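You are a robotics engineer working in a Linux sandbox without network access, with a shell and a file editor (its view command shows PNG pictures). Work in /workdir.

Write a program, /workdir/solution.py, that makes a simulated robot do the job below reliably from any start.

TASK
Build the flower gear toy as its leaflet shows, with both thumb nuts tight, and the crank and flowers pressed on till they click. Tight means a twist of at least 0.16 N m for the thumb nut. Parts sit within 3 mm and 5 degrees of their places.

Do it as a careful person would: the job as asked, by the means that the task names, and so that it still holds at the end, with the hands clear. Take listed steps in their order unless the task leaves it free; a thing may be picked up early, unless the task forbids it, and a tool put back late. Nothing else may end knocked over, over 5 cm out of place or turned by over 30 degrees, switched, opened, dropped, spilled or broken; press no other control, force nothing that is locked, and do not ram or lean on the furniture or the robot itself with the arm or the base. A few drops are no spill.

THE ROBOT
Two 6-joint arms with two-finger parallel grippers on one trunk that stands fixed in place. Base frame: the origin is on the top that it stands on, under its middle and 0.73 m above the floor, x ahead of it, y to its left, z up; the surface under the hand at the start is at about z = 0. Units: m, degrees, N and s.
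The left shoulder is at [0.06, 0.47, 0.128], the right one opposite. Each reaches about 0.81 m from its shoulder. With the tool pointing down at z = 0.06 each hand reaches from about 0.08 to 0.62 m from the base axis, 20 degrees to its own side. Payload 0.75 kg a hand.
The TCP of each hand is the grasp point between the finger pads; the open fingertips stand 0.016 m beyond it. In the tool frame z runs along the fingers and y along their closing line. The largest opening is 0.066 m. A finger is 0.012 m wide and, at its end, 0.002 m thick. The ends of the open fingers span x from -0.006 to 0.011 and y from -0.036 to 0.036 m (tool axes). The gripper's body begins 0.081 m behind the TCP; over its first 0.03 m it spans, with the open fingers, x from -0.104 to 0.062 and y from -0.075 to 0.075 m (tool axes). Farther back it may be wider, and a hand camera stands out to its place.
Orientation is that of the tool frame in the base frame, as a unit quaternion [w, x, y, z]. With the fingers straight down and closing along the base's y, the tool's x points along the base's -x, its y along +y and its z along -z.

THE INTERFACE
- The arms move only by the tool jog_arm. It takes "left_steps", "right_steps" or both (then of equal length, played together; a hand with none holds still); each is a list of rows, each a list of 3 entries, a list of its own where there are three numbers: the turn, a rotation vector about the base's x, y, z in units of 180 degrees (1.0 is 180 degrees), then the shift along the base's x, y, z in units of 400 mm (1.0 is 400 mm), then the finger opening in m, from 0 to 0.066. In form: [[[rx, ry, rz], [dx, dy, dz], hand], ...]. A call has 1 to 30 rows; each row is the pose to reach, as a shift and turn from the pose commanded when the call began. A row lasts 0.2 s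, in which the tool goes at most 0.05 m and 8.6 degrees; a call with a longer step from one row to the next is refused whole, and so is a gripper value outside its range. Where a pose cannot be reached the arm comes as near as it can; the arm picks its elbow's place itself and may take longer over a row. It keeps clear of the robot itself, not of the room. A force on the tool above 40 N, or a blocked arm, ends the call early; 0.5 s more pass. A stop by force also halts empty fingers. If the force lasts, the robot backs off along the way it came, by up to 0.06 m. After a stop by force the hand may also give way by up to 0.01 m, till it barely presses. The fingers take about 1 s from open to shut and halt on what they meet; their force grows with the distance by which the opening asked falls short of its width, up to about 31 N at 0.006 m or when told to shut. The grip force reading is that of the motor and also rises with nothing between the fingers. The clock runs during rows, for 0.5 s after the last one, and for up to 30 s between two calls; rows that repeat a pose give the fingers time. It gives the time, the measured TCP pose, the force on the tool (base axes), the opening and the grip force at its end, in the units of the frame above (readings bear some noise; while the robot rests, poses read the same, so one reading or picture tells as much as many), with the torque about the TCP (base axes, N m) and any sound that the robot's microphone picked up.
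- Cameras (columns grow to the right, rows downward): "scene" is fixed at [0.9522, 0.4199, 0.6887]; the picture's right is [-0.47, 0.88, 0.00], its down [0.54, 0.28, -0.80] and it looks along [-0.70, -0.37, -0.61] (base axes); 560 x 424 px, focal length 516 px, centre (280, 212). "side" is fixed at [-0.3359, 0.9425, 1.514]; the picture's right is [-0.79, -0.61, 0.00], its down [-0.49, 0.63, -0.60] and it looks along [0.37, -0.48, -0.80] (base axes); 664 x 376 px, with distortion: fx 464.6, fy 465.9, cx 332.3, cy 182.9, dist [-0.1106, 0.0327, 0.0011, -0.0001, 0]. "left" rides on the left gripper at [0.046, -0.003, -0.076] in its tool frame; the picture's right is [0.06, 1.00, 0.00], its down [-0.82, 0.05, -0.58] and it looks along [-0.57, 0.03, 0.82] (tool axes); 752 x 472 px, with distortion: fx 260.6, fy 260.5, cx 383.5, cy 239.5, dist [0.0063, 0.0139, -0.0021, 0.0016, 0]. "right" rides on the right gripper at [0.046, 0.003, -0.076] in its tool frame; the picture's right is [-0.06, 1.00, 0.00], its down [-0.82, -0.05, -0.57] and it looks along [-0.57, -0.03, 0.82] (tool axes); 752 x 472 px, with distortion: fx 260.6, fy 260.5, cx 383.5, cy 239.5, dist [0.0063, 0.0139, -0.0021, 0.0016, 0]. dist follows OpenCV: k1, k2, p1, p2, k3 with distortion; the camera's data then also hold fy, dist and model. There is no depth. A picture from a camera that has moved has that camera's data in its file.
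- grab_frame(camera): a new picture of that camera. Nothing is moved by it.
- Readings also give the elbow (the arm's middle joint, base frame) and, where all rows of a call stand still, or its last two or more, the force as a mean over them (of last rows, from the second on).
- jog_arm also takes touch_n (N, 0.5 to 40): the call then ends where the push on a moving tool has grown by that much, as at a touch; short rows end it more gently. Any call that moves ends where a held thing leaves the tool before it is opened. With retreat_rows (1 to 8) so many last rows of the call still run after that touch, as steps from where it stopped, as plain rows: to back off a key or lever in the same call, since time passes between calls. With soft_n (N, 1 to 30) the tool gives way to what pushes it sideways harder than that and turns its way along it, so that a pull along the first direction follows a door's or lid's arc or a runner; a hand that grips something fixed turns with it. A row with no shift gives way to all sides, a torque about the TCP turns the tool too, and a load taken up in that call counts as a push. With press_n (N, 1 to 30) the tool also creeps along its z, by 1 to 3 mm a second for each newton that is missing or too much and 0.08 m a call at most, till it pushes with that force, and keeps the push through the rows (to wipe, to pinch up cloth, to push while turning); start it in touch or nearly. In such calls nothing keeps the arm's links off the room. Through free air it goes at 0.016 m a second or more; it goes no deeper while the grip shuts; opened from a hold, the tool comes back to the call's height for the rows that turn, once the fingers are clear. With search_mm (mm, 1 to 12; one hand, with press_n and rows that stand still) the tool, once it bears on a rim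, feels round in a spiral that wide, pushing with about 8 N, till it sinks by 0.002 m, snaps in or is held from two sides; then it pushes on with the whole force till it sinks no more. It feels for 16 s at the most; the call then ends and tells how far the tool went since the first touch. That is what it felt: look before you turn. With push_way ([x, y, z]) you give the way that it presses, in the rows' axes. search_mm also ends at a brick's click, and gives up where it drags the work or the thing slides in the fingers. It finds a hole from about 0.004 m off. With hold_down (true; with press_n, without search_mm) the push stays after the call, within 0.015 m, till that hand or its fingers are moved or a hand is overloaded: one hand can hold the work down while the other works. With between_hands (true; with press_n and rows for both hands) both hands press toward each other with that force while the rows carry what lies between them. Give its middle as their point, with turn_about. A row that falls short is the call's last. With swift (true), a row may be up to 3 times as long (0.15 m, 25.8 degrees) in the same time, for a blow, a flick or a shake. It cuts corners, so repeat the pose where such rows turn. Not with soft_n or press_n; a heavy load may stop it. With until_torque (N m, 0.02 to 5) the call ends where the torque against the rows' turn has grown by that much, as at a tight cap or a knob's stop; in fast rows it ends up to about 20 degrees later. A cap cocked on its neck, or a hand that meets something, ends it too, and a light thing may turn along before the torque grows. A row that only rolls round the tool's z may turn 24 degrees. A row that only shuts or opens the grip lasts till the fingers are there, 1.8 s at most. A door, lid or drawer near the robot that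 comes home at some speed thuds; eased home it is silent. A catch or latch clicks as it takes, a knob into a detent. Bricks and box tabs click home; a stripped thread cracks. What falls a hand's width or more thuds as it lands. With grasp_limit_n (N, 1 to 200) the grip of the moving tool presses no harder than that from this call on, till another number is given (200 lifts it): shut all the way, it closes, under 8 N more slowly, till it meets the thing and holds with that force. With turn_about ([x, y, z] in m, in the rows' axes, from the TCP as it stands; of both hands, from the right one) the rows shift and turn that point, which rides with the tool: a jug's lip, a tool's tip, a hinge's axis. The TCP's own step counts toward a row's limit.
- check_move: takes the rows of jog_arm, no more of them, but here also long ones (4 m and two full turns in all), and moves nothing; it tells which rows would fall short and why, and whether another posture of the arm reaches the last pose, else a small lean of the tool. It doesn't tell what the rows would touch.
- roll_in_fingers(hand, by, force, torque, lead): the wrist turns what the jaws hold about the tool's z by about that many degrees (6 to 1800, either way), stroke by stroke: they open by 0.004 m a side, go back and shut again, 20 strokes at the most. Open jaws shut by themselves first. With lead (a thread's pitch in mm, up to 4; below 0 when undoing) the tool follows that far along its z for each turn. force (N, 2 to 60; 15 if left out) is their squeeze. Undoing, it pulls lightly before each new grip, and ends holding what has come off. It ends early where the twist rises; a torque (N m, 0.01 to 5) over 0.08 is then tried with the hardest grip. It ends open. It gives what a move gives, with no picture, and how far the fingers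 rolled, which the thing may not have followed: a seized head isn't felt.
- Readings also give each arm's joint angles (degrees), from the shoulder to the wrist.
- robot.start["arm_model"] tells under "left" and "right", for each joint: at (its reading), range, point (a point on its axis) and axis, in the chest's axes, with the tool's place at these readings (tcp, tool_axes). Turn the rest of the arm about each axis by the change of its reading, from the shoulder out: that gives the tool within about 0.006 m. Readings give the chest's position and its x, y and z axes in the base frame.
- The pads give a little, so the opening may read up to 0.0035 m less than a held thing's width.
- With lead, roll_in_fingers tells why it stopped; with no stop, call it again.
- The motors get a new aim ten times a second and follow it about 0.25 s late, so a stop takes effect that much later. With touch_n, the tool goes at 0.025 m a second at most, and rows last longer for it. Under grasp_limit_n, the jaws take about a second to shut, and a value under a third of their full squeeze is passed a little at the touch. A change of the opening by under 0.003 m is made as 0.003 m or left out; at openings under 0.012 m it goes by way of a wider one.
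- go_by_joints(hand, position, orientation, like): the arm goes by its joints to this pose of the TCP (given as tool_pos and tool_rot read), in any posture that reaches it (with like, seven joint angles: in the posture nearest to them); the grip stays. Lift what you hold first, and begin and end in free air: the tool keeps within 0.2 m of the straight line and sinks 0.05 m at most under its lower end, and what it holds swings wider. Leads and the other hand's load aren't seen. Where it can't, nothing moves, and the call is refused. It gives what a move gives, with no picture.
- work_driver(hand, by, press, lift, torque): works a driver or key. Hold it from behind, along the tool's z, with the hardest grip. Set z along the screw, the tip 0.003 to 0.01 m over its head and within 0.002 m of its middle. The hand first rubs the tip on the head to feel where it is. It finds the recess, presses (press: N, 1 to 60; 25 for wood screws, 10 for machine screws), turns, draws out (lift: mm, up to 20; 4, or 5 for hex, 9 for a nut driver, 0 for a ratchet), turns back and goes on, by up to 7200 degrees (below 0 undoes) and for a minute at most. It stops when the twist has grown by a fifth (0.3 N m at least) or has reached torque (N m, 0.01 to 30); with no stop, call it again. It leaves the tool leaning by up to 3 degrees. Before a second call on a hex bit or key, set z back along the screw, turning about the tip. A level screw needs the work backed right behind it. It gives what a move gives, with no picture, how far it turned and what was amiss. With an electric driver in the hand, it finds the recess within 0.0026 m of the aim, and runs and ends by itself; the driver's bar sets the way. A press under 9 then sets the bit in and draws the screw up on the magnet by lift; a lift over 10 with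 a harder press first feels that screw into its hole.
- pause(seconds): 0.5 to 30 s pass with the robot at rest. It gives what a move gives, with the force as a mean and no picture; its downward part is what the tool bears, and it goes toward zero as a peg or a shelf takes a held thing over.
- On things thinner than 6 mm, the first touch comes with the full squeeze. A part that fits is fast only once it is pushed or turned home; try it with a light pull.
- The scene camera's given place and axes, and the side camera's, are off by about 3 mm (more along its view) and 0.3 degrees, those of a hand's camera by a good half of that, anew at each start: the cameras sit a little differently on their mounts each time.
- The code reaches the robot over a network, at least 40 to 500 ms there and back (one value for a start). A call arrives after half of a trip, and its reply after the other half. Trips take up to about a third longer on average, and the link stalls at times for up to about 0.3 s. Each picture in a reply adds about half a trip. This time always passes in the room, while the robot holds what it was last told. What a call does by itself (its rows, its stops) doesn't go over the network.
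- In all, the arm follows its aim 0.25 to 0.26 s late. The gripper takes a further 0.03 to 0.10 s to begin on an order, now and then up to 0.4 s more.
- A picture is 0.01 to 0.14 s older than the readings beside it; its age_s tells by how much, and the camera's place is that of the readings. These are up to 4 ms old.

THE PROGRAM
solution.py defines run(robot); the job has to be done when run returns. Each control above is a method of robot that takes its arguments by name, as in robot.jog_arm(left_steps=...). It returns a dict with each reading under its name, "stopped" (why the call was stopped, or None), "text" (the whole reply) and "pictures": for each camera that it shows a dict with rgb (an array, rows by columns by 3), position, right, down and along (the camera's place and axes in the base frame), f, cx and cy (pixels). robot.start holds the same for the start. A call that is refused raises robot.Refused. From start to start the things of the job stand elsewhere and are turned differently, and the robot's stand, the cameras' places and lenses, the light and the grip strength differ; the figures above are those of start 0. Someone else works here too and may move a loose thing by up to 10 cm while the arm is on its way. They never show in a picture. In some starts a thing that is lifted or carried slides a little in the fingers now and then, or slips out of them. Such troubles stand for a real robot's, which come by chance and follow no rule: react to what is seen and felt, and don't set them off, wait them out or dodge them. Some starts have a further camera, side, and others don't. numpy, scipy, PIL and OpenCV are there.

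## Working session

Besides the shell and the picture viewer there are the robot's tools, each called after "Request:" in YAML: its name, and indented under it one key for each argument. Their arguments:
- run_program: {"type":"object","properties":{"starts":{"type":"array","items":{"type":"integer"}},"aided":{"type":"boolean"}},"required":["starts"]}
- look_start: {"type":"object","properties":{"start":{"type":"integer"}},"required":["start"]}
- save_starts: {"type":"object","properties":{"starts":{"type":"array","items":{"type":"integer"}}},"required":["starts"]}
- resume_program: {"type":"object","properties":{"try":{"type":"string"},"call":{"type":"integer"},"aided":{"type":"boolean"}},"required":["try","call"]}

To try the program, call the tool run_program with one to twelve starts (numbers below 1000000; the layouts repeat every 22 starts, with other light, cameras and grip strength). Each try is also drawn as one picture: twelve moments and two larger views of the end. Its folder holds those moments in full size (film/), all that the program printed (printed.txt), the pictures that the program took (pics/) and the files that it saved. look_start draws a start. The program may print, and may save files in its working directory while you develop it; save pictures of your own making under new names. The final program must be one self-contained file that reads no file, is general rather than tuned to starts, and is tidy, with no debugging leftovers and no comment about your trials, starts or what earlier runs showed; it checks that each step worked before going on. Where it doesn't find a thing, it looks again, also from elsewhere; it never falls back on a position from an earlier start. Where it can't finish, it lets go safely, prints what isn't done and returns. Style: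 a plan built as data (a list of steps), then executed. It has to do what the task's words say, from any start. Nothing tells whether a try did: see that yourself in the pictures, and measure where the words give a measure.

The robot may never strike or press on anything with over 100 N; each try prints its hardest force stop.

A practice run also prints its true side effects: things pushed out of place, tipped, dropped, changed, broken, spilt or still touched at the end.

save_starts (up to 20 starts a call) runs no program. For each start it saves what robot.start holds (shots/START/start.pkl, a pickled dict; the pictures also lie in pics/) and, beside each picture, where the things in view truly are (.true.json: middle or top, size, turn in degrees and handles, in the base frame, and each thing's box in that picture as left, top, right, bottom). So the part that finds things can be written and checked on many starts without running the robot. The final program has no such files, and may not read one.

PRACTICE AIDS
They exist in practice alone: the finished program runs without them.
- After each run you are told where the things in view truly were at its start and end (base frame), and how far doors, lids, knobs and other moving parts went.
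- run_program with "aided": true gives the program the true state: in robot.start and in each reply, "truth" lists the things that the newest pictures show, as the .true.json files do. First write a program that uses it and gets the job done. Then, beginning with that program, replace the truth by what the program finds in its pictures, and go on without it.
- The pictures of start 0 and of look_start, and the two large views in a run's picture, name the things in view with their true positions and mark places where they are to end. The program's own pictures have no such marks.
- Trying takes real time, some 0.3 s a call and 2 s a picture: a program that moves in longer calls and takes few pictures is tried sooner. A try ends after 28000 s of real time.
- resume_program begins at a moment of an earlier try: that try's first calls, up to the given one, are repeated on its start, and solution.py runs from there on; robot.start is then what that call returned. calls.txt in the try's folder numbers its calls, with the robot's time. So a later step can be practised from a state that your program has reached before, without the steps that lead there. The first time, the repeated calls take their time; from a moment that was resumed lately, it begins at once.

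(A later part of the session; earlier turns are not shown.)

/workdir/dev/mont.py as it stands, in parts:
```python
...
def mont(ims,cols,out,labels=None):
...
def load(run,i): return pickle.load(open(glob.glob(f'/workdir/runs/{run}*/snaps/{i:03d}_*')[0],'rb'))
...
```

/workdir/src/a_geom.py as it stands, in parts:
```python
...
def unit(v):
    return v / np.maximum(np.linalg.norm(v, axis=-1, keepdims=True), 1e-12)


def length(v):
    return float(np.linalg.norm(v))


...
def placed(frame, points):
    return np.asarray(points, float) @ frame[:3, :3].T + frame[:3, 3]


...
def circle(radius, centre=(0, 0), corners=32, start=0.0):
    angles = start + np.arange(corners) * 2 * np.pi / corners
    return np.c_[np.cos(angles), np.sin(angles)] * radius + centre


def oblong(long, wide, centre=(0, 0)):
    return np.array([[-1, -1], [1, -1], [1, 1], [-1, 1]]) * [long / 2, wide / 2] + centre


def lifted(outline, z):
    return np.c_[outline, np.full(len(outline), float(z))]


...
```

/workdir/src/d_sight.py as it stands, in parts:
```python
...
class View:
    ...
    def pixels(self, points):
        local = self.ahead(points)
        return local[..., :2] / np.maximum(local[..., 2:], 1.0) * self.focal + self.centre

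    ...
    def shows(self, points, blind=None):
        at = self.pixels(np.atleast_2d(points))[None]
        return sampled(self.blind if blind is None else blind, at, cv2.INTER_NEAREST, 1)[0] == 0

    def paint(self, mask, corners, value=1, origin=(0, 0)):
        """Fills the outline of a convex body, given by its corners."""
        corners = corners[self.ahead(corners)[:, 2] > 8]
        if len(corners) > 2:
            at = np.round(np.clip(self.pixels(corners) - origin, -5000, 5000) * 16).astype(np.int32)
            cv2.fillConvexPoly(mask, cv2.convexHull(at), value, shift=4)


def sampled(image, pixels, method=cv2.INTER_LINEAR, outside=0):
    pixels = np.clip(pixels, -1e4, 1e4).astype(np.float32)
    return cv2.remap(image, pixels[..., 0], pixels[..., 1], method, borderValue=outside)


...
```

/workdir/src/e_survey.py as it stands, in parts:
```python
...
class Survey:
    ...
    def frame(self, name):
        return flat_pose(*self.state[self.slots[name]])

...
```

```bash
cd /workdir; cat dev/rec.py dev/off.py dev/mont.py dev/exp_data.py
```

```text
import sys,os,pickle,time; sys.path[:0]=['/workdir/src','/workdir/dev']
import numpy as np
class Rec:
    """robot proxy that records calls"""
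    def __init__(s,r): s.r=r; s.start=r.start; s.Refused=r.Refused; s.n=0; s.last={k:v for k,v in r.start.items() if k!='pictures'}; s.tag=''; s.log=[]; s.truth=r.start.get('truth'); os.makedirs('snaps',exist_ok=True); s.calls=0
    def grab_frame(s,camera):
        r=s.r.grab_frame(camera=camera); s.calls+=1
        d=dict(r['pictures'][camera]); d.update(cam=camera,read=s.last,truth=r.get('truth'),tag=s.tag); s.truth=r.get('truth')
        pickle.dump(d,open(f'snaps/{s.n:03d}_{camera}_{s.tag}.pkl','wb')); s.n+=1
        return r
    def __getattr__(s,name):
        f=getattr(s.r,name)
        def g(**kw):
            r=f(**kw); s.calls+=1
            if name!='check_move': s.last={k:v for k,v in r.items() if k not in('pictures','truth')}
            s.log.append((name,kw,s.last)); return r
        return g
    def save(s): pickle.dump(s.log,open('log.pkl','wb'))
import sys,pickle,glob,time; sys.path[:0]=['/workdir/src','/workdir/dev']
from f_arm import *
import geo0
from mont import mont
np.set_printoptions(precision=2,suppress=True,linewidth=200)
def read_pose(r,h):
    q=r[h+'_tool_rot']; return pose(np.array(r[h+'_tool_pos'])*1000,Rotation.from_quat([*q[1:],q[0]]).as_matrix())
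def mounts_of(start): return {h:inverse(read_pose(start,h))@reported_pose(start['pictures'][h]) for h in SIDE}
def old_views(run,start):
    M=mounts_of(pickle.load(open(f'/workdir/shots/{start}/start.pkl','rb'))); V=[]
    for f in sorted(glob.glob(f'/workdir/runs/{run}_start{start}/snaps/*')):
        d=pickle.load(open(f,'rb')); h=d['cam']
        if h not in SIDE: continue
        v=View(h,d,backward(h,reported_pose(d)@inverse(M[h]),geo0.joints(d,h)[5]*DEG),d['read'][h+'_width']*1000)
        v.blind|=cv2.dilate(geo0.fingermask(h),np.ones((9,9))); v.truth=d['truth']; v.name=f[-22:]; V.append(v)
    return M,V
def dots(im,at,col=(255,0,255),sc=1):
    for p in at:
        if np.abs(p).max()<5000: cv2.circle(im,tuple(np.round(((p+.5)*sc-.5)*16).astype(int)),8,col,-1,cv2.LINE_AA,4)
def plane(v,F,ex,ey,o,xr,yr,res,grid=10,gamma=1.0):
    ex,ey,o=map(np.array,(ex,ey,o))
    A,B=np.meshgrid(np.arange(xr[0],xr[1],res),np.arange(yr[1],yr[0],-res))
    im=sampled(v.rgb,v.pixels(placed(F,o+A[...,None]*ex+B[...,None]*ey)),cv2.INTER_CUBIC)
    im=np.ascontiguousarray(np.clip(255*(im/255.)**gamma,0,255).astype(np.uint8))
    for x in np.arange(np.ceil(xr[0]/grid)*grid,xr[1],grid):
        for y in np.arange(np.ceil(yr[0]/grid)*grid,yr[1],grid):
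            p=(int(round((x-xr[0])/res)),int(round((yr[1]-y)/res))); cv2.circle(im,p,1,(255,0,0) if x==0 or y==0 else (0,255,255),-1)
            if x==0: cv2.putText(im,'%d'%y,(0,p[1]+4),0,0.4,(0,255,255))
    return im

def load_views(run):
    V=[]; D=[pickle.load(open(f,'rb')) for f in sorted(glob.glob(f'/workdir/runs/{run}/snaps/*'))]
    seat={h:nudged(CAMERA_SEAT[h],np.mean([twist_between(CAMERA_SEAT[h],inverse(read_pose(d['read'],h))@reported_pose(d)) for d in D if d['cam']==h] or [np.zeros(6)],0)) for h in SIDE}
    for i,d in enumerate(D):
        h=d['cam']
        v=View(h,d,backward(h,reported_pose(d)@inverse(seat[h]),geo0.joints(d,h)[5]*DEG),d['read'][h+'_width']*1000)
        v.truth=d['truth']; v.tag=d.get('tag',''); v.i=i; v.blind0=v.blind.copy(); V.append(v)
    return V,seat
def calibrate(run,verbose=False):
    V,seat=load_views(run); S=Survey()
    for v in V:
        if v.tag in('fing66','fing20'): S.seat_camera(v)
    for v in V:
        S.advance(v); S.hide_fingers(v)
        if 'base' not in S.known: S.search(v,'base',(285,0))
        sh=S.locate(v,sorted(S.known))
        for name,near in (('strip',(397,0)),('gear board',(310,300)),('flower board',(310,-345))):
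            if name not in S.known and v.tag=='over' and v.shows(placed(flat_pose(*near,-90*DEG),FIXTURES[name].points)).mean()>(0.7 if name!='strip' else 0.4) and abs(v.eye[1]-near[1])<150:
                S.search(v,name,near); sh=S.locate(v,sorted(S.known))
                if verbose: print(v.i,'found',name,S.state[S.slots[name]]*[1,1,57.3])
        v.fixed={n:S.frame(n) for n in S.known}
        if verbose and (not all(sh.values()) or min(getattr(v,'shares',{}).values(),default=0)<0.7 or getattr(v,'surprise',0)>15): print(v.i,v.tag,sh,{k:round(x,2) for k,x in getattr(v,'shares',{}).items()},round(getattr(v,'surprise',-1),1))
    return V,S
def show_fix(S,v,names=None):
    im=v.rgb.copy()
    for n,F in v.fixed.items():
        p,w,_=FIXTURES[n].edges(v,F); e=Edges(v,v.smooth@FIXTURES[n].colour,placed(F,p),w@F[:3,:3].T,2); at=v.pixels(placed(F,p)); ok=e.found&(np.abs(e.offsets)<1)
        dots(im,at[ok],(0,255,0)); dots(im,at[e.open&~ok],(255,0,255))
    return im
def second_pass(V,S):
    for v in V: S.advance(v); S.locate(v,sorted(S.known)); v.fixed={n:S.frame(n) for n in S.known}
import sys,glob,pickle,cv2,numpy as np
def mont(ims,cols,out,labels=None):
    ims=[np.ascontiguousarray(i) for i in ims]
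    h=max(i.shape[0] for i in ims); w=max(i.shape[1] for i in ims)
    rows=(len(ims)+cols-1)//cols
    M=np.zeros((rows*h,cols*w,3),np.uint8)
    for k,i in enumerate(ims):
        i=i.copy()
        if labels: cv2.putText(i,str(labels[k]),(3,14),0,0.5,(255,0,255),1)
        M[k//cols*h:k//cols*h+i.shape[0],k%cols*w:k%cols*w+i.shape[1]]=i
    cv2.imwrite(out,M[...,::-1])
def load(run,i): return pickle.load(open(glob.glob(f'/workdir/runs/{run}*/snaps/{i:03d}_*')[0],'rb'))
if __name__=='__main__':
    run=sys.argv[1]; idx=eval(sys.argv[2]); cols=int(sys.argv[3]); crop=eval(sys.argv[4]) if len(sys.argv)>4 else (0,0,752,472); sc=float(sys.argv[5]) if len(sys.argv)>5 else 1
    ims=[load(run,i)['rgb'][crop[1]:crop[3],crop[0]:crop[2]] for i in idx]
    if sc!=1: ims=[cv2.resize(i,None,fx=sc,fy=sc,interpolation=cv2.INTER_CUBIC if sc>1 else cv2.INTER_AREA) for i in ims]
    mont(ims,cols,'/workdir/tmp/a.png',list(idx))
import sys; sys.path.insert(0,'/workdir/dev')
from rec import *
from f_arm import *
import geo0
def run(robot):
    robot=Rec(robot)
    S=Survey({h:inverse(read_pose(robot.start,h))@reported_pose(robot.start['pictures'][h]) for h in SIDE})
    A={h:Arm(robot,h,S) for h in SIDE}; L=[]; things={}
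    def go(h,p,R,grip=None):
        a=A[h]; q=a.joints_for(pose(p,R))
        if not in_range(q): print('out',h,p,None if q is None else q/DEG); return False
        st=a.follow(joint_path(h,a.joints,q),grip)
        L.append((h,q,a.aim.copy(),a.joints.copy()))
        if st: print('STOP',st); a.reset_aim()
        return True
    def look(h,tag,loc=True):
        robot.tag=tag; v=A[h].look(); v.blind|=cv2.dilate(geo0.fingermask(h),np.ones((9,9))); S.advance(v)
        if 'base' not in S.known: S.search(v,'base',(285,0))
        if loc: S.locate(v,['base'])
        for t in robot.truth or []: things[(t['name'],)+(tuple(np.round(np.array(t['centre'][:2]),2)) if 'nut' in t['name'] or 'axle' in t['name'] else ())]=t
    def park(h): go(h,[230,SIDE[h]*330,200],hanging(0))
    for h in SIDE: A[h].reset_aim()
    park('right')
    for h in SIDE:
        s=SIDE[h]
        for p,yaw,pitch in (([290,60*s,190],0,0),([270,20*s,130],-50*s,10),([280,60*s,110],30*s,-10),([240,120*s,120],-100*s,0),([280,200*s,190],0,0),([170,130*s,190],0,0),([170,330*s,190],0,0),([280,330*s,190],0,0),([370,330*s,190],0,0),([360,150*s,190],0,15),([300,450*s,190],0,0)):
            if go(h,p,hanging(yaw*DEG,pitch*DEG)): look(h,'over')
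        for k,t in list(things.items()):
            c=np.array(t['centre'])*1000
            if not any(w in k[0] for w in('hub','nut','crank','red fl','blue fl','pink fl','yellow fl')) or (c[1]>0.05e3)!=(h=='left'): continue
            for d,yaw in (([-5,60,75],0),([-5,-60,75],0),([-30,0,60],0)):
                p=c+d+[15,0,0]; p[2]=max(p[2],85)
                if p[0]>340 and p[1]>-240 and p[1]<380: 
                    R=hanging(0,20*DEG); p[0]=min(p[0]+25,400)
                else: R=hanging(0)
                if go(h,p,R): look(h,k[0].replace(' ','-'))
        go(h,[290,60*s,130],hanging(0))
        for w in (66,40,20,6,0):
            go(h,[290,60*s,100],hanging(0),w); A[h].send([A[h].aim]*3); look(h,'fing%d'%w,w==66)
        go(h,[290,60*s,150],hanging(0),66)
        park(h)
    pickle.dump((L,things),open('L.pkl','wb')); robot.save()
    for h in SIDE: e=S.state[S.slots[h]]; print(h,np.round(e[OFFSET]/DEG,1))
```

View /workdir/start0/pics/000_scene.png

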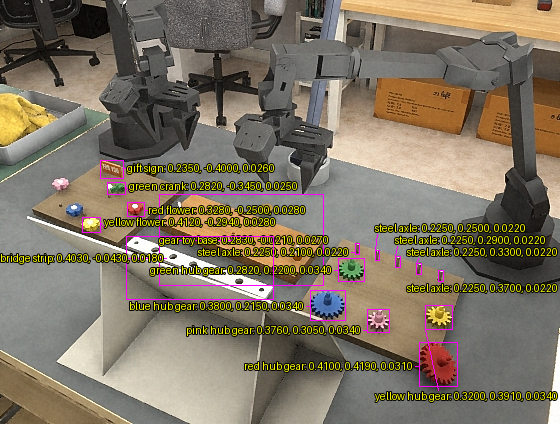

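```bash
cd /workdir; ls runs runs/009_start12 runs/009_start12/snaps | head -120; ls shots/12 shots/12/pics; python3 -c "
import json
for t in json.load(open('shots/12/pics/000_scene.true.json')): print(t)
" | cut -c1-400 | head -30
```

```text
runs:
003_start9
004_start0
005_start0
006_start1
006_start2
006_start5
007_start1
007_start2
008_start1
009_start12
009_start16
009_start18
009_start23
010_start16

runs/009_start12:
calls.txt
film
film.png
pics
printed.txt
snaps
solution.py

runs/009_start12/snaps:
000_left_over.pkl
001_left_over.pkl
002_left_over.pkl
003_left_over.pkl
004_left_over.pkl
005_left_over.pkl
006_left_over.pkl
007_left_over.pkl
008_left_over.pkl
009_left_over.pkl
010_left_over.pkl
011_left_green-hub-gear.pkl
012_left_green-hub-gear.pkl
013_left_green-hub-gear.pkl
014_left_red-hub-gear.pkl
015_left_red-hub-gear.pkl
016_left_red-hub-gear.pkl
017_left_yellow-hub-gear.pkl
018_left_yellow-hub-gear.pkl
019_left_yellow-hub-gear.pkl
020_left_blue-hub-gear.pkl
021_left_blue-hub-gear.pkl
022_left_blue-hub-gear.pkl
023_left_pink-hub-gear.pkl
024_left_pink-hub-gear.pkl
025_left_pink-hub-gear.pkl
026_left_fing66.pkl
027_left_fing40.pkl
028_left_fing20.pkl
029_left_fing6.pkl
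030_left_fing0.pkl
031_right_over.pkl
032_right_over.pkl
033_right_over.pkl
034_right_over.pkl
035_right_over.pkl
036_right_over.pkl
037_right_over.pkl
038_right_over.pkl
039_right_over.pkl
040_right_over.pkl
041_right_over.pkl
042_right_green-crank.pkl
043_right_green-crank.pkl
044_right_green-crank.pkl
045_right_red-flower.pkl
046_right_red-flower.pkl
047_right_red-flower.pkl
048_right_yellow-flower.pkl
049_right_yellow-flower.pkl
050_right_yellow-flower.pkl
051_right_blue-flower.pkl
052_right_blue-flower.pkl
053_right_blue-flower.pkl
054_right_pink-flower.pkl
055_right_pink-flower.pkl
056_right_pink-flower.pkl
shots/12:
pics
start.pkl

shots/12/pics:
000_left.json
000_left.png
000_left.true.json
000_right.json
000_right.png
000_right.true.json
000_scene.json
000_scene.png
000_scene.true.json
000_side.json
000_side.png
000_side.true.json
time_s
things
```

```bash
cd /workdir; python3 -c "
import json
d=json.load(open('shots/12/pics/000_scene.true.json'))
for t in d['things']: print(t)
" | cut -c1-400 | head -30; cat > dev/crops.py <<'E'
from off import *
def getrun(n): return pickle.load(open(f'/workdir/tmp/009_start{n}.pkl','rb'))
def crop(v,c,half=28,out=300,gamma=0.8):
    """virtual pinhole view looking straight at c"""
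    z=unit(c-v.eye); x=unit(np.cross(z,Z)); y=np.cross(z,x)
    A,B=np.meshgrid(np.linspace(-half,half,out),np.linspace(-half,half,out))
    im=sampled(v.rgb,v.pixels(c+A[...,None]*x+B[...,None]*y),cv2.INTER_CUBIC)
    im=np.ascontiguousarray(np.clip(255*(im/255.)**gamma,0,255).astype(np.uint8))
    def proj(P):
        r=P-v.eye; t=length(c-v.eye)/(r@z); Q=v.eye+r*t[:,None]-c
        return (np.c_[Q@x,Q@y]+half)/(2*half)*(out-1)
    return im,proj
def truth_of(V,name):
    return [t for v in V for t in v.truth if t['name']==name]
E
python3 - <<'E'
import sys; sys.path.insert(0,'/workdir/dev')
from crops import *
for n in (12,16,18,23):
    V,S=getrun(n); T={}
    for v in V:
        for t in v.truth: T[(t['name'],tuple(np.round(t['centre'],2)) if 'nut' in t['name'] else 0)]=t
    print(n,len(V))
    for k,t in T.items():
        if 'axle' in k[0] or 'board' in k[0]: continue
        print('  ',{a:b for a,b in t.items() if a!='box'})
    break
E
```

```text
{'name': 'gear toy base', 'centre': [0.28, -0.025, 0.027], 'size': [0.32, 0.116, 0.054], 'yaw': -90.0, 'tilt': 0, 'foot_top_z': [0.0, 0.055], 'box': [172, 236, 329, 300]}
{'name': 'green hub gear', 'centre': [0.276, 0.18, 0.034], 'size': [0.047, 0.047, 0.034], 'yaw': 169.0, 'tilt': 0, 'foot_top_z': [0.017, 0.051], 'box': [337, 263, 360, 284]}
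{'name': 'red hub gear', 'centre': [0.377, 0.355, 0.034], 'size': [0.065, 0.065, 0.034], 'yaw': -73.0, 'tilt': 0, 'foot_top_z': [0.017, 0.051], 'box': [420, 309, 456, 340]}
{'name': 'yellow hub gear', 'centre': [0.292, 0.325, 0.034], 'size': [0.041, 0.041, 0.034], 'yaw': -57.0, 'tilt': 0, 'foot_top_z': [0.017, 0.051], 'box': [408, 277, 430, 297]}
{'name': 'blue hub gear', 'centre': [0.407, 0.197, 0.034], 'size': [0.059, 0.059, 0.034], 'yaw': 65.0, 'tilt': 0, 'foot_top_z': [0.017, 0.051], 'box': [338, 312, 370, 342]}
{'name': 'pink hub gear', 'centre': [0.298, 0.456, 0.011], 'size': [0.035, 0.034, 0.034], 'yaw': 117.0, 'tilt': 121, 'foot_top_z': [-0.017, 0.039], 'box': [472, 289, 491, 307]}
{'name': 'bridge strip', 'centre': [0.391, -0.023, 0.018], 'size': [0.31, 0.03, 0.007], 'yaw': -90.0, 'tilt': 0, 'foot_top_z': [0.014, 0.021], 'box': [165, 292, 322, 324]}
{'name': 'gift sign', 'centre': [0.235, -0.4, 0.026], 'size': [0.06, 0.004, 0.042], 'yaw': -90.0, 'tilt': 0, 'foot_top_z': [0.005, 0.047], 'box': [80, 221, 109, 234]}
{'name': 'green crank', 'centre': [0.286, -0.443, 0.025], 'size': [0.032, 0.019, 0.036], 'yaw': -156.0, 'tilt': 90, 'foot_top_z': [0.013, 0.037], 'box': [57, 237, 77, 250]}
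{'name': 'red flower', 'centre': [0.376, -0.207, 0.015], 'size': [0.033, 0.033, 0.022], 'yaw': 174.0, 'tilt': 64, 'foot_top_z': [-0.008, 0.038], 'box': [150, 282, 165, 299]}
{'name': 'yellow flower', 'centre': [0.303, -0.291, 0.028], 'size': [0.033, 0.033, 0.022], 'yaw': -62.0, 'tilt': 0, 'foot_top_z': [0.017, 0.039], 'box': [121, 248, 138, 262]}
{'name': 'blue flower', 'centre': [0.3, -0.376, 0.028], 'size': [0.033, 0.033, 0.022], 'yaw': 24.0, 'tilt': 0, 'foot_top_z': [0.017, 0.039], 'box': [85, 243, 100, 257]}
{'name': 'pink flower', 'centre': [0.18, -0.432, 0.016], 'size': [0.033, 0.033, 0.022], 'yaw': 86.0, 'tilt': 90, 'foot_top_z': [-0.004, 0.036], 'box': [86, 207, 102, 220]}
{'name': 'thumb nut', 'centre': [0.212, -0.229, 0.024], 'size': [0.028, 0.028, 0.013], 'yaw': -64.0, 'tilt': 0, 'foot_top_z': [0.017, 0.03], 'box': [164, 224, 177, 236]}
{'name': 'thumb nut', 'centre': [0.407, -0.271, 0.024], 'size': [0.028, 0.028, 0.013], 'yaw': 17.0, 'tilt': 0, 'foot_top_z': [0.017, 0.03], 'box': [112, 290, 128, 304]}
{'name': 'bridge rest', 'centre': [0.391, -0.023, 0.007], 'size': [0.248, 0.05, 0.014], 'yaw': -90.0, 'tilt': 0, 'foot_top_z': [0.0, 0.014], 'box': [180, 292, 306, 331]}
12 57
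   {'name': 'gear toy base', 'centre': [0.28, -0.025, 0.027], 'size': [0.32, 0.116, 0.054], 'yaw': -90.0, 'tilt': 0, 'foot_top_z': [0.0, 0.055]}
   {'name': 'green hub gear', 'centre': [0.276, 0.18, 0.034], 'size': [0.047, 0.047, 0.034], 'yaw': 169.0, 'tilt': 0, 'foot_top_z': [0.017, 0.051]}
   {'name': 'red hub gear', 'centre': [0.377, 0.355, 0.034], 'size': [0.065, 0.065, 0.034], 'yaw': -73.0, 'tilt': 0, 'foot_top_z': [0.017, 0.051]}
   {'name': 'yellow hub gear', 'centre': [0.292, 0.325, 0.034], 'size': [0.041, 0.041, 0.034], 'yaw': -57.0, 'tilt': 0, 'foot_top_z': [0.017, 0.051]}
   {'name': 'blue hub gear', 'centre': [0.407, 0.197, 0.034], 'size': [0.059, 0.059, 0.034], 'yaw': 65.0, 'tilt': 0, 'foot_top_z': [0.017, 0.051]}
   {'name': 'pink hub gear', 'centre': [0.298, 0.456, 0.011], 'size': [0.035, 0.034, 0.034], 'yaw': 117.0, 'tilt': 121, 'foot_top_z': [-0.017, 0.039]}
   {'name': 'bridge strip', 'centre': [0.391, -0.023, 0.018], 'size': [0.31, 0.03, 0.007], 'yaw': -90.0, 'tilt': 0, 'foot_top_z': [0.014, 0.021]}
   {'name': 'gift sign', 'centre': [0.235, -0.4, 0.026], 'size': [0.06, 0.004, 0.042], 'yaw': -90.0, 'tilt': 0, 'foot_top_z': [0.005, 0.047]}
   {'name': 'green crank', 'centre': [0.286, -0.443, 0.025], 'size': [0.032, 0.019, 0.036], 'yaw': -156.0, 'tilt': 90, 'foot_top_z': [0.013, 0.037]}
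   {'name': 'red flower', 'centre': [0.376, -0.207, 0.015], 'size': [0.033, 0.033, 0.022], 'yaw': 174.0, 'tilt': 64, 'foot_top_z': [-0.008, 0.038]}
   {'name': 'yellow flower', 'centre': [0.303, -0.291, 0.028], 'size': [0.033, 0.033, 0.022], 'yaw': -62.0, 'tilt': 0, 'foot_top_z': [0.017, 0.039]}
   {'name': 'blue flower', 'centre': [0.3, -0.376, 0.028], 'size': [0.033, 0.033, 0.022], 'yaw': 24.0, 'tilt': 0, 'foot_top_z': [0.017, 0.039]}
   {'name': 'pink flower', 'centre': [0.18, -0.432, 0.016], 'size': [0.033, 0.033, 0.022], 'yaw': 86.0, 'tilt': 90, 'foot_top_z': [-0.004, 0.036]}
   {'name': 'thumb nut', 'centre': [0.212, -0.229, 0.024], 'size': [0.028, 0.028, 0.013], 'yaw': -64.0, 'tilt': 0, 'foot_top_z': [0.017, 0.03]}
   {'name': 'thumb nut', 'centre': [0.407, -0.271, 0.024], 'size': [0.028, 0.028, 0.013], 'yaw': 17.0, 'tilt': 0, 'foot_top_z': [0.017, 0.03]}
   {'name': 'bridge rest', 'centre': [0.391, -0.023, 0.007], 'size': [0.248, 0.05, 0.014], 'yaw': -90.0, 'tilt': 0, 'foot_top_z': [0.0, 0.014]}
```

```bash
cd /workdir; cat > dev/showparts.py <<'E'
from crops import *
def best_crops(n,name,k=6,half=28,out=260):
    V,S=getrun(n); T={}
    for v in V:
        for t in v.truth:
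            if t['name']==name: T[tuple(np.round(t['centre'],2))]=t
    res=[]
    for t in T.values():
        c=np.array(t['centre'])*1000
        ok=[v for v in V if v.shows(c+np.array([[0,0,0],[12,0,0],[-12,0,0],[0,12,0],[0,-12,0]])).all()]
        ok.sort(key=lambda v:length(v.eye-c))
        res+=[(crop(v,c,half,out)[0],f'{n}#{v.i} t{t["tilt"]} d{length(v.eye-c):.0f}') for v in ok[:k]]
    return res
if __name__=='__main__':
    R=[]
    for a in sys.argv[2:]:
        n,name,k=a.split(':'); R+=best_crops(int(n),name,int(k),float(sys.argv[1]))
    mont([r[0] for r in R],6,'/workdir/tmp/a.png',[r[1] for r in R])
E
cd dev; python3 showparts.py 26 "12:pink hub gear:6" "12:green crank:6" "16:green crank:6" "12:red flower:3" "12:pink flower:3"
```

```text
(no output)
```

View /workdir/tmp/a.png

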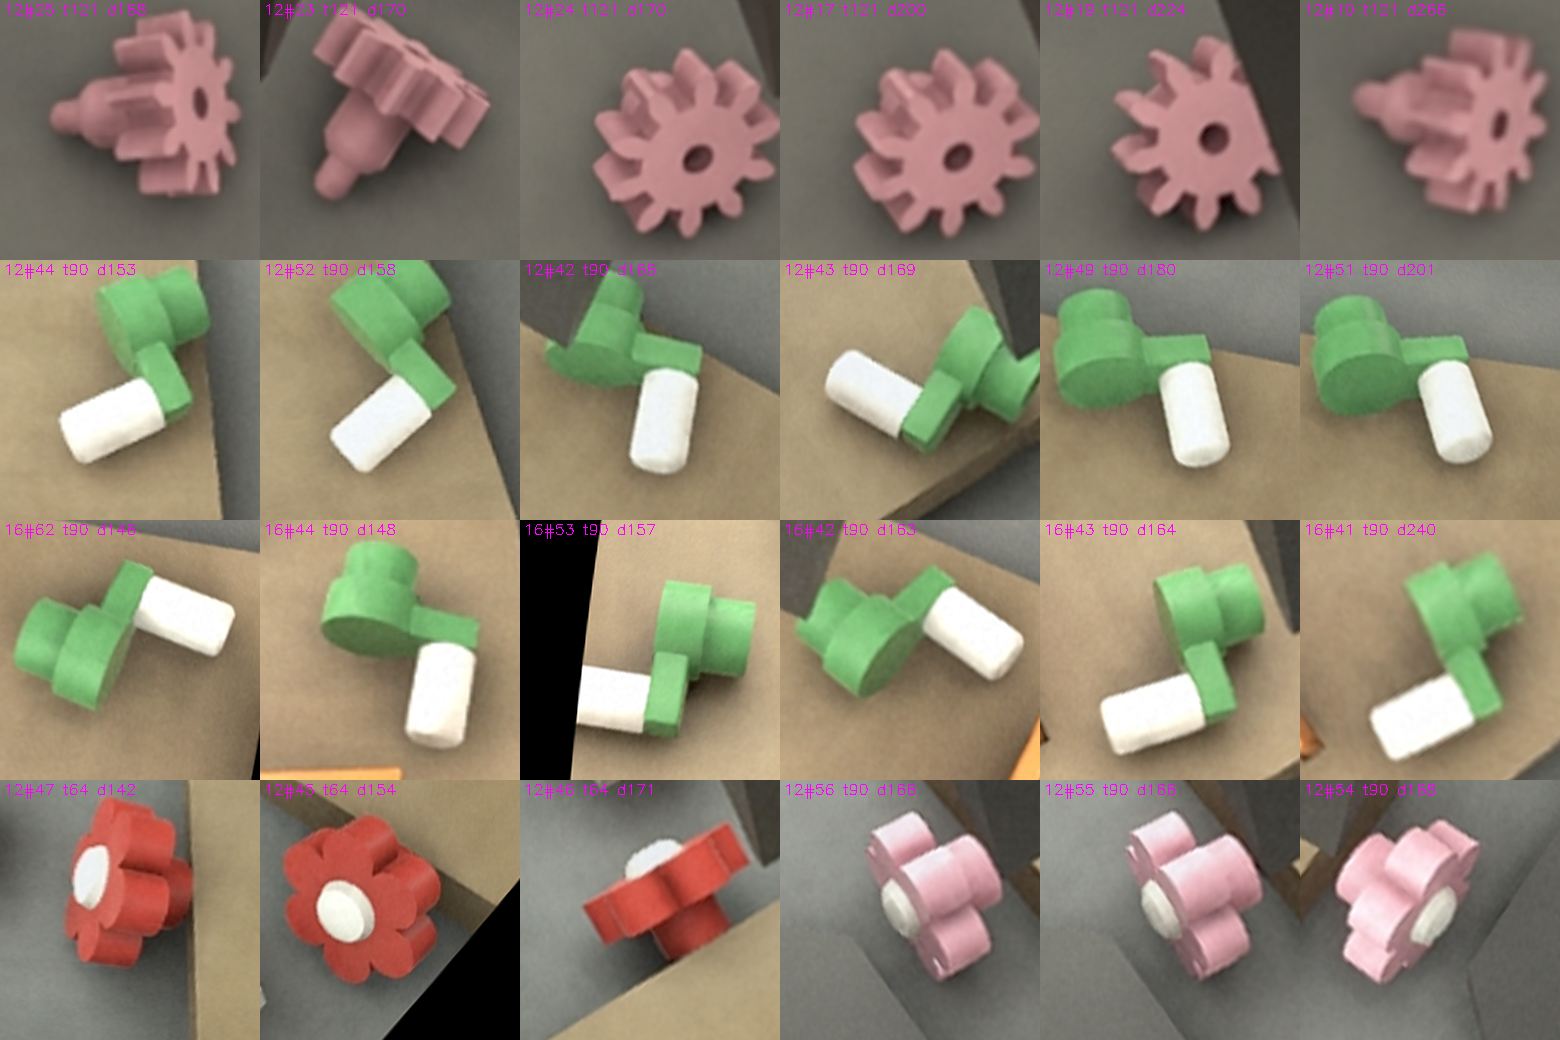

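```bash
cd /workdir/dev; python3 showparts.py 26 "12:green hub gear:3" "12:yellow hub gear:3" "16:pink hub gear:3" "16:blue flower:3" "16:pink flower:3" "16:yellow flower:3" "18:thumb nut:3" "16:thumb nut:3"
```

```text
(no output)
```

View /workdir/tmp/a.png

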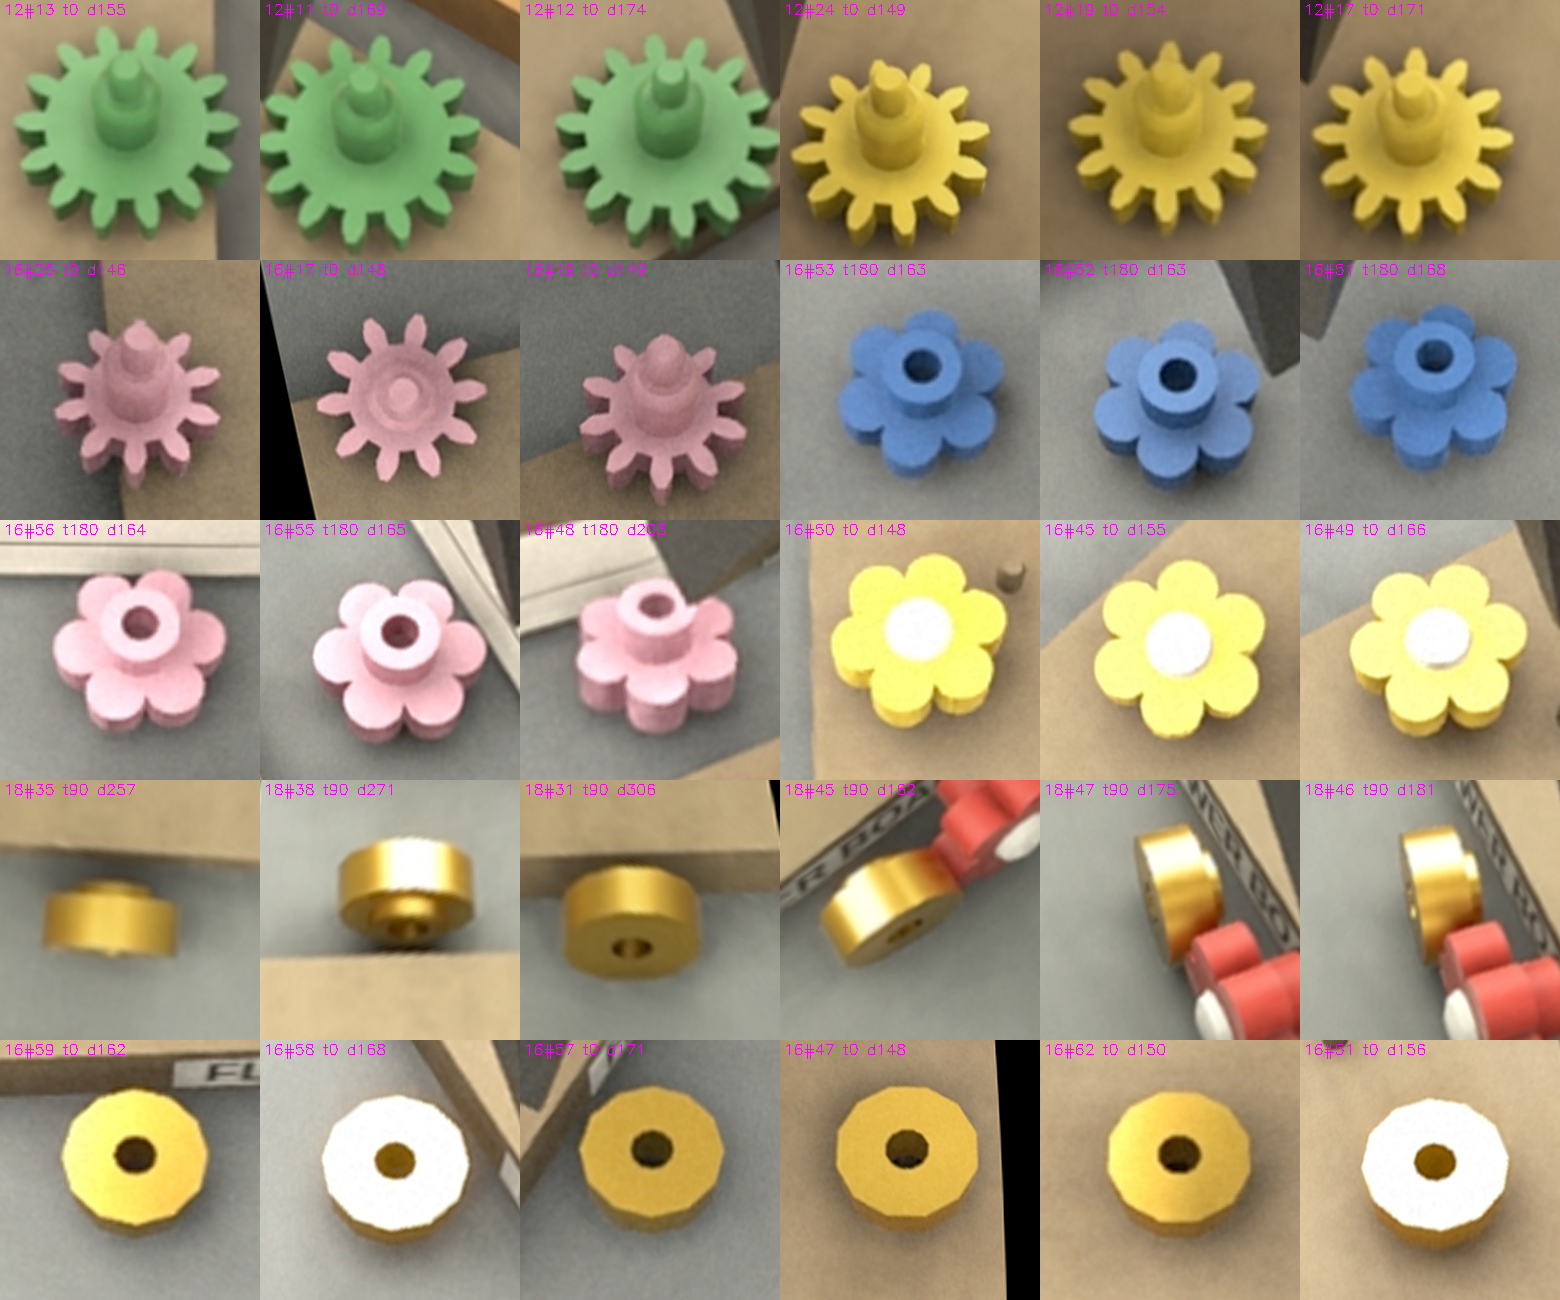

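```bash
cd /workdir/dev; cat > colstat.py <<'E'
from crops import *
import itertools
def table_grey(v,S):
    g=np.stack(np.meshgrid(np.arange(120,440,8.),np.arange(-520,520,8.),[0.]),-1).reshape(-1,3)
    m=v.blind.copy()
    for n,F in v.fixed.items():
        f=FIXTURES[n]; o=oblong(f.size[0]+20,f.size[1]+30); v.paint(m,placed(F,np.r_[lifted(o,0),lifted(o,f.top)]))
    g=g[v.shows(g,m)]
    if len(g)<20: return None
    return np.median(sampled(v.rgb,v.pixels(g)[None])[0],0)
for n in (12,16,18,23):
    V,S=getrun(n); T={}
    for v in V:
        for t in v.truth: T[(t['name'],tuple(np.round(t['centre'],2)))]=t
    for h in SIDE:
        G=np.array([g for v in V if v.hand==h and len(v.fixed)>=3 for g in [table_grey(v,S)] if g is not None])
        print(n,h,'grey',np.median(G,0),'lum range',G[:,1].min(),G[:,1].max(),'ratio sd',np.std(G[:,0]/G[:,1]),np.std(G[:,2]/G[:,1]))
        wb=np.median(G/G[:,1:2],0)
        pts={}
        for t in T.values():
            c=np.array(t['centre'])*1000; nm=t['name']
            if t['tilt']>1: continue
            if 'hub' in nm: pts[nm]=c+lifted(circle(9.5),-7)
            if 'flower' in nm and 'board' not in nm: pts[nm]=c+lifted(circle(10),8)
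            if 'nut' in nm: pts[nm+str(c[0])]=c+lifted(circle(9),6.5)
            if 'sign' in nm: pts[nm]=c+np.array([[-2,y,z] for y in range(-25,25,3) for z in (0,5,10,15)])
        for nm in ('base','gear board','flower board','strip'):
            f=FIXTURES[nm]; pts[nm]=placed(S.frame(nm),lifted(oblong(f.size[0]-10,f.size[1]-8)[[0,1,2,3]].repeat(8,0)*np.linspace(1,.6,8)[None].repeat(4,0).reshape(-1,1)**[1,0],f.top))
        for nm,p in pts.items():
            C=np.array([np.median(sampled(v.rgb,v.pixels(p)[None])[0][ok],0) for v in V if v.hand==h for ok in [v.shows(p)] if ok.sum()>10])
            if len(C)<3: continue
            W=np.float32(C/wb/255); hsv=cv2.cvtColor(W[None],cv2.COLOR_RGB2HSV)[0]; hsv[:,0]=(hsv[:,0]+60)%360-60
            q=np.percentile(hsv,[10,50,90],axis=0)
            print('     %-18s'%nm[:18],np.median(C,0),'H',q[:,0].round(0),'S',q[:,1])
E
python3 colstat.py
```

```text
12 left grey [105.  94.  82.] lum range 86.0 154.0 ratio sd 0.06970118287840221 0.05019244777628859
     green hub gear     [105.   165.25  93.5 ] H [121. 122. 123.] S [0.35 0.37 0.4 ]
     red hub gear       [147.75  48.    37.5 ] H [3. 4. 4.] S [0.69 0.72 0.73]
     yellow hub gear    [207.25 170.25  50.25] H [47. 47. 48.] S [0.7  0.71 0.73]
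     blue hub gear      [ 72.   103.   147.75] H [218. 219. 220.] S [0.53 0.59 0.61]
     base               [226.5  166.5   95.25] H [30. 32. 33.] S [0.49 0.51 0.54]
     gear board         [94.5 93.  76.5] H [ -7.  35. 193.] S [0.07 0.17 0.34]
     strip              [245.75 239.   231.5 ] H [236. 237. 243.] S [0.05 0.09 0.09]
12 right grey [121.  122.5 114. ] lum range 107.0 162.0 ratio sd 0.0510539966729537 0.059288917967070816
     gift sign          [131.75 106.    77.  ] H [22. 30. 30.] S [0.36 0.37 0.7 ]
     yellow flower      [238. 240. 149.] H [56. 59. 60.] S [0.29 0.33 0.48]
     blue flower        [ 81.5 122.  176.5] H [217. 219. 219.] S [0.49 0.57 0.57]
     thumb nut212.0     [220.25 201.75 155.25] H [ 30.  45. 236.] S [0.02 0.15 0.67]
     thumb nut407.0     [173.25 134.5   47.25] H [40. 41. 47.] S [0.49 0.72 0.75]
     base               [220.  177.  108.5] H [32. 32. 34.] S [0.45 0.48 0.52]
     flower board       [171.5 149.5 106. ] H [34. 35. 36.] S [0.32 0.35 0.37]
     strip              [236.   240.75 240.25] H [236. 237. 241.] S [0.04 0.08 0.08]
16 left grey [98.25 95.5  88.  ] lum range 80.0 136.0 ratio sd 0.08242091578314151 0.03459811040362439
     green hub gear     [ 79.75 134.5   77.5 ] H [120. 122. 123.] S [0.37 0.39 0.42]
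     red hub gear       [148.   53.   44.5] H [3. 3. 4.] S [0.65 0.68 0.72]
     yellow hub gear    [207.5 182.5  62. ] H [47. 48. 49.] S [0.66 0.69 0.71]
     blue hub gear      [ 61.   95.5 144.5] H [218. 219. 220.] S [0.56 0.59 0.63]
     pink hub gear      [172.5 119.  125.5] H [-17. -16. -14.] S [0.31 0.32 0.33]
     base               [201.75 149.25  88.25] H [30. 31. 31.] S [0.53 0.54 0.56]
     gear board         [137.  103.   76.5] H [19. 24. 30.] S [0.24 0.39 0.43]
     strip              [228.  231.5 232. ] H [230. 231. 235.] S [0.04 0.07 0.08]
16 right grey [145.75 143.   135.5 ] lum range 121.0 198.0 ratio sd 0.052205689862542 0.06030202973867923
     gift sign          [191.5 134.   94. ] H [22. 27. 30.] S [0.45 0.49 0.73]
     red flower         [243.5  86.   72. ] H [3. 4. 4.] S [0.62 0.68 0.71]
     yellow flower      [254.   254.   129.75] H [59. 60. 60.] S [0.35 0.46 0.61]
     thumb nut180.0     [234.   203.25  70.  ] H [ 39.  48. 239.] S [0.06 0.66 0.74]
     thumb nut317.0     [239.5 186.   62. ] H [ 39.  41. 238.] S [0.06 0.73 0.74]
     base               [254.   199.75 121.  ] H [30. 34. 36.] S [0.47 0.48 0.53]
     flower board       [191.  160.5 118. ] H [32. 33. 34.] S [0.33 0.35 0.36]
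     strip              [254.5 254.5 255. ] H [237. 240. 243.] S [0.06 0.06 0.06]
18 left grey [134. 130. 117.] lum range 115.5 167.0 ratio sd 0.054605274269914766 0.05988126741339287
     green hub gear     [ 96.   158.    93.75] H [119. 121. 122.] S [0.35 0.39 0.4 ]
     red hub gear       [176.   61.   51.5] H [2. 3. 3.] S [0.67 0.7  0.71]
     yellow hub gear    [221.  193.5  66. ] H [47. 47. 48.] S [0.68 0.69 0.72]
     blue hub gear      [ 65. 104. 157.] H [218. 219. 220.] S [0.55 0.6  0.63]
     pink hub gear      [190.25 134.75 142.  ] H [-17. -16. -15.] S [0.3  0.32 0.33]
     base               [231.25 179.25 110.25] H [30. 30. 31.] S [0.48 0.51 0.52]
     gear board         [159.25 117.5   93.5 ] H [10. 19. 30.] S [0.27 0.41 0.53]
     strip              [241. 247. 250.] H [245. 247. 268.] S [0.06 0.08 0.08]
18 right grey [145. 146. 132.] lum range 129.5 178.0 ratio sd 0.03837685302605458 0.048949130102895984
     gift sign          [162. 104.  72.] H [23. 25. 30.] S [0.38 0.49 0.7 ]
     yellow flower      [255.   254.5  169.25] H [55. 57. 58.] S [0.2  0.27 0.48]
     blue flower        [ 96. 141. 199.] H [217. 218. 219.] S [0.49 0.55 0.57]
     base               [244.  186.  111.5] H [31. 31. 36.] S [0.42 0.49 0.52]
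     flower board       [180.25 156.25 109.5 ] H [34. 36. 37.] S [0.33 0.34 0.35]
     strip              [255. 255. 254.] H [244. 244. 247.] S [0.06 0.09 0.09]
23 left grey [89.  86.  78.5] lum range 62.0 144.0 ratio sd 0.08032651383312824 0.047315219684666024
     green hub gear     [ 79.5 135.5  81. ] H [116. 122. 126.] S [0.38 0.4  0.43]
     red hub gear       [148.75  46.25  39.  ] H [3. 3. 4.] S [0.69 0.74 0.78]
     yellow hub gear    [197.5  172.75  57.75] H [45. 46. 48.] S [0.68 0.71 0.74]
     blue hub gear      [ 61.5   95.25 148.75] H [217. 218. 219.] S [0.55 0.56 0.6 ]
     thumb nut179.0     [167.5 136.5  47. ] H [41. 42. 43.] S [0.68 0.71 0.72]
     base               [198.5  148.75  91.75] H [28. 30. 31.] S [0.5  0.56 0.58]
     gear board         [167.5 111.   85.5] H [13. 15. 34.] S [0.36 0.51 0.58]
     strip              [255. 255. 254.] H [-24. -23.  -6.] S [0.04 0.04 0.04]
23 right grey [101. 105. 105.] lum range 75.5 150.0 ratio sd 0.039835144136188494 0.022343212896486126
     gift sign          [185.   139.25  86.25] H [26. 27. 29.] S [0.3  0.54 0.63]
     red flower         [248.25  83.75  68.  ] H [4. 5. 5.] S [0.71 0.74 0.75]
     yellow flower      [254.   253.75 142.75] H [52. 53. 54.] S [0.4  0.46 0.49]
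     blue flower        [ 89.  135.5 193.5] H [215. 216. 216.] S [0.47 0.52 0.54]
     pink flower        [254.  237.5 240. ] H [-18. -12.  -8.] S [0.09 0.11 0.17]
     thumb nut179.0     [254.5 246.  133.5] H [43. 50. 53.] S [0.4 0.5 0.7]
     base               [231. 167.  99.] H [28. 29. 30.] S [0.54 0.56 0.61]
     flower board       [193.5  162.   114.25] H [31. 32. 32.] S [0.42 0.43 0.44]
     strip              [255. 255. 254.] H [-14. -13.  -9.] S [0.04 0.05 0.05]
```

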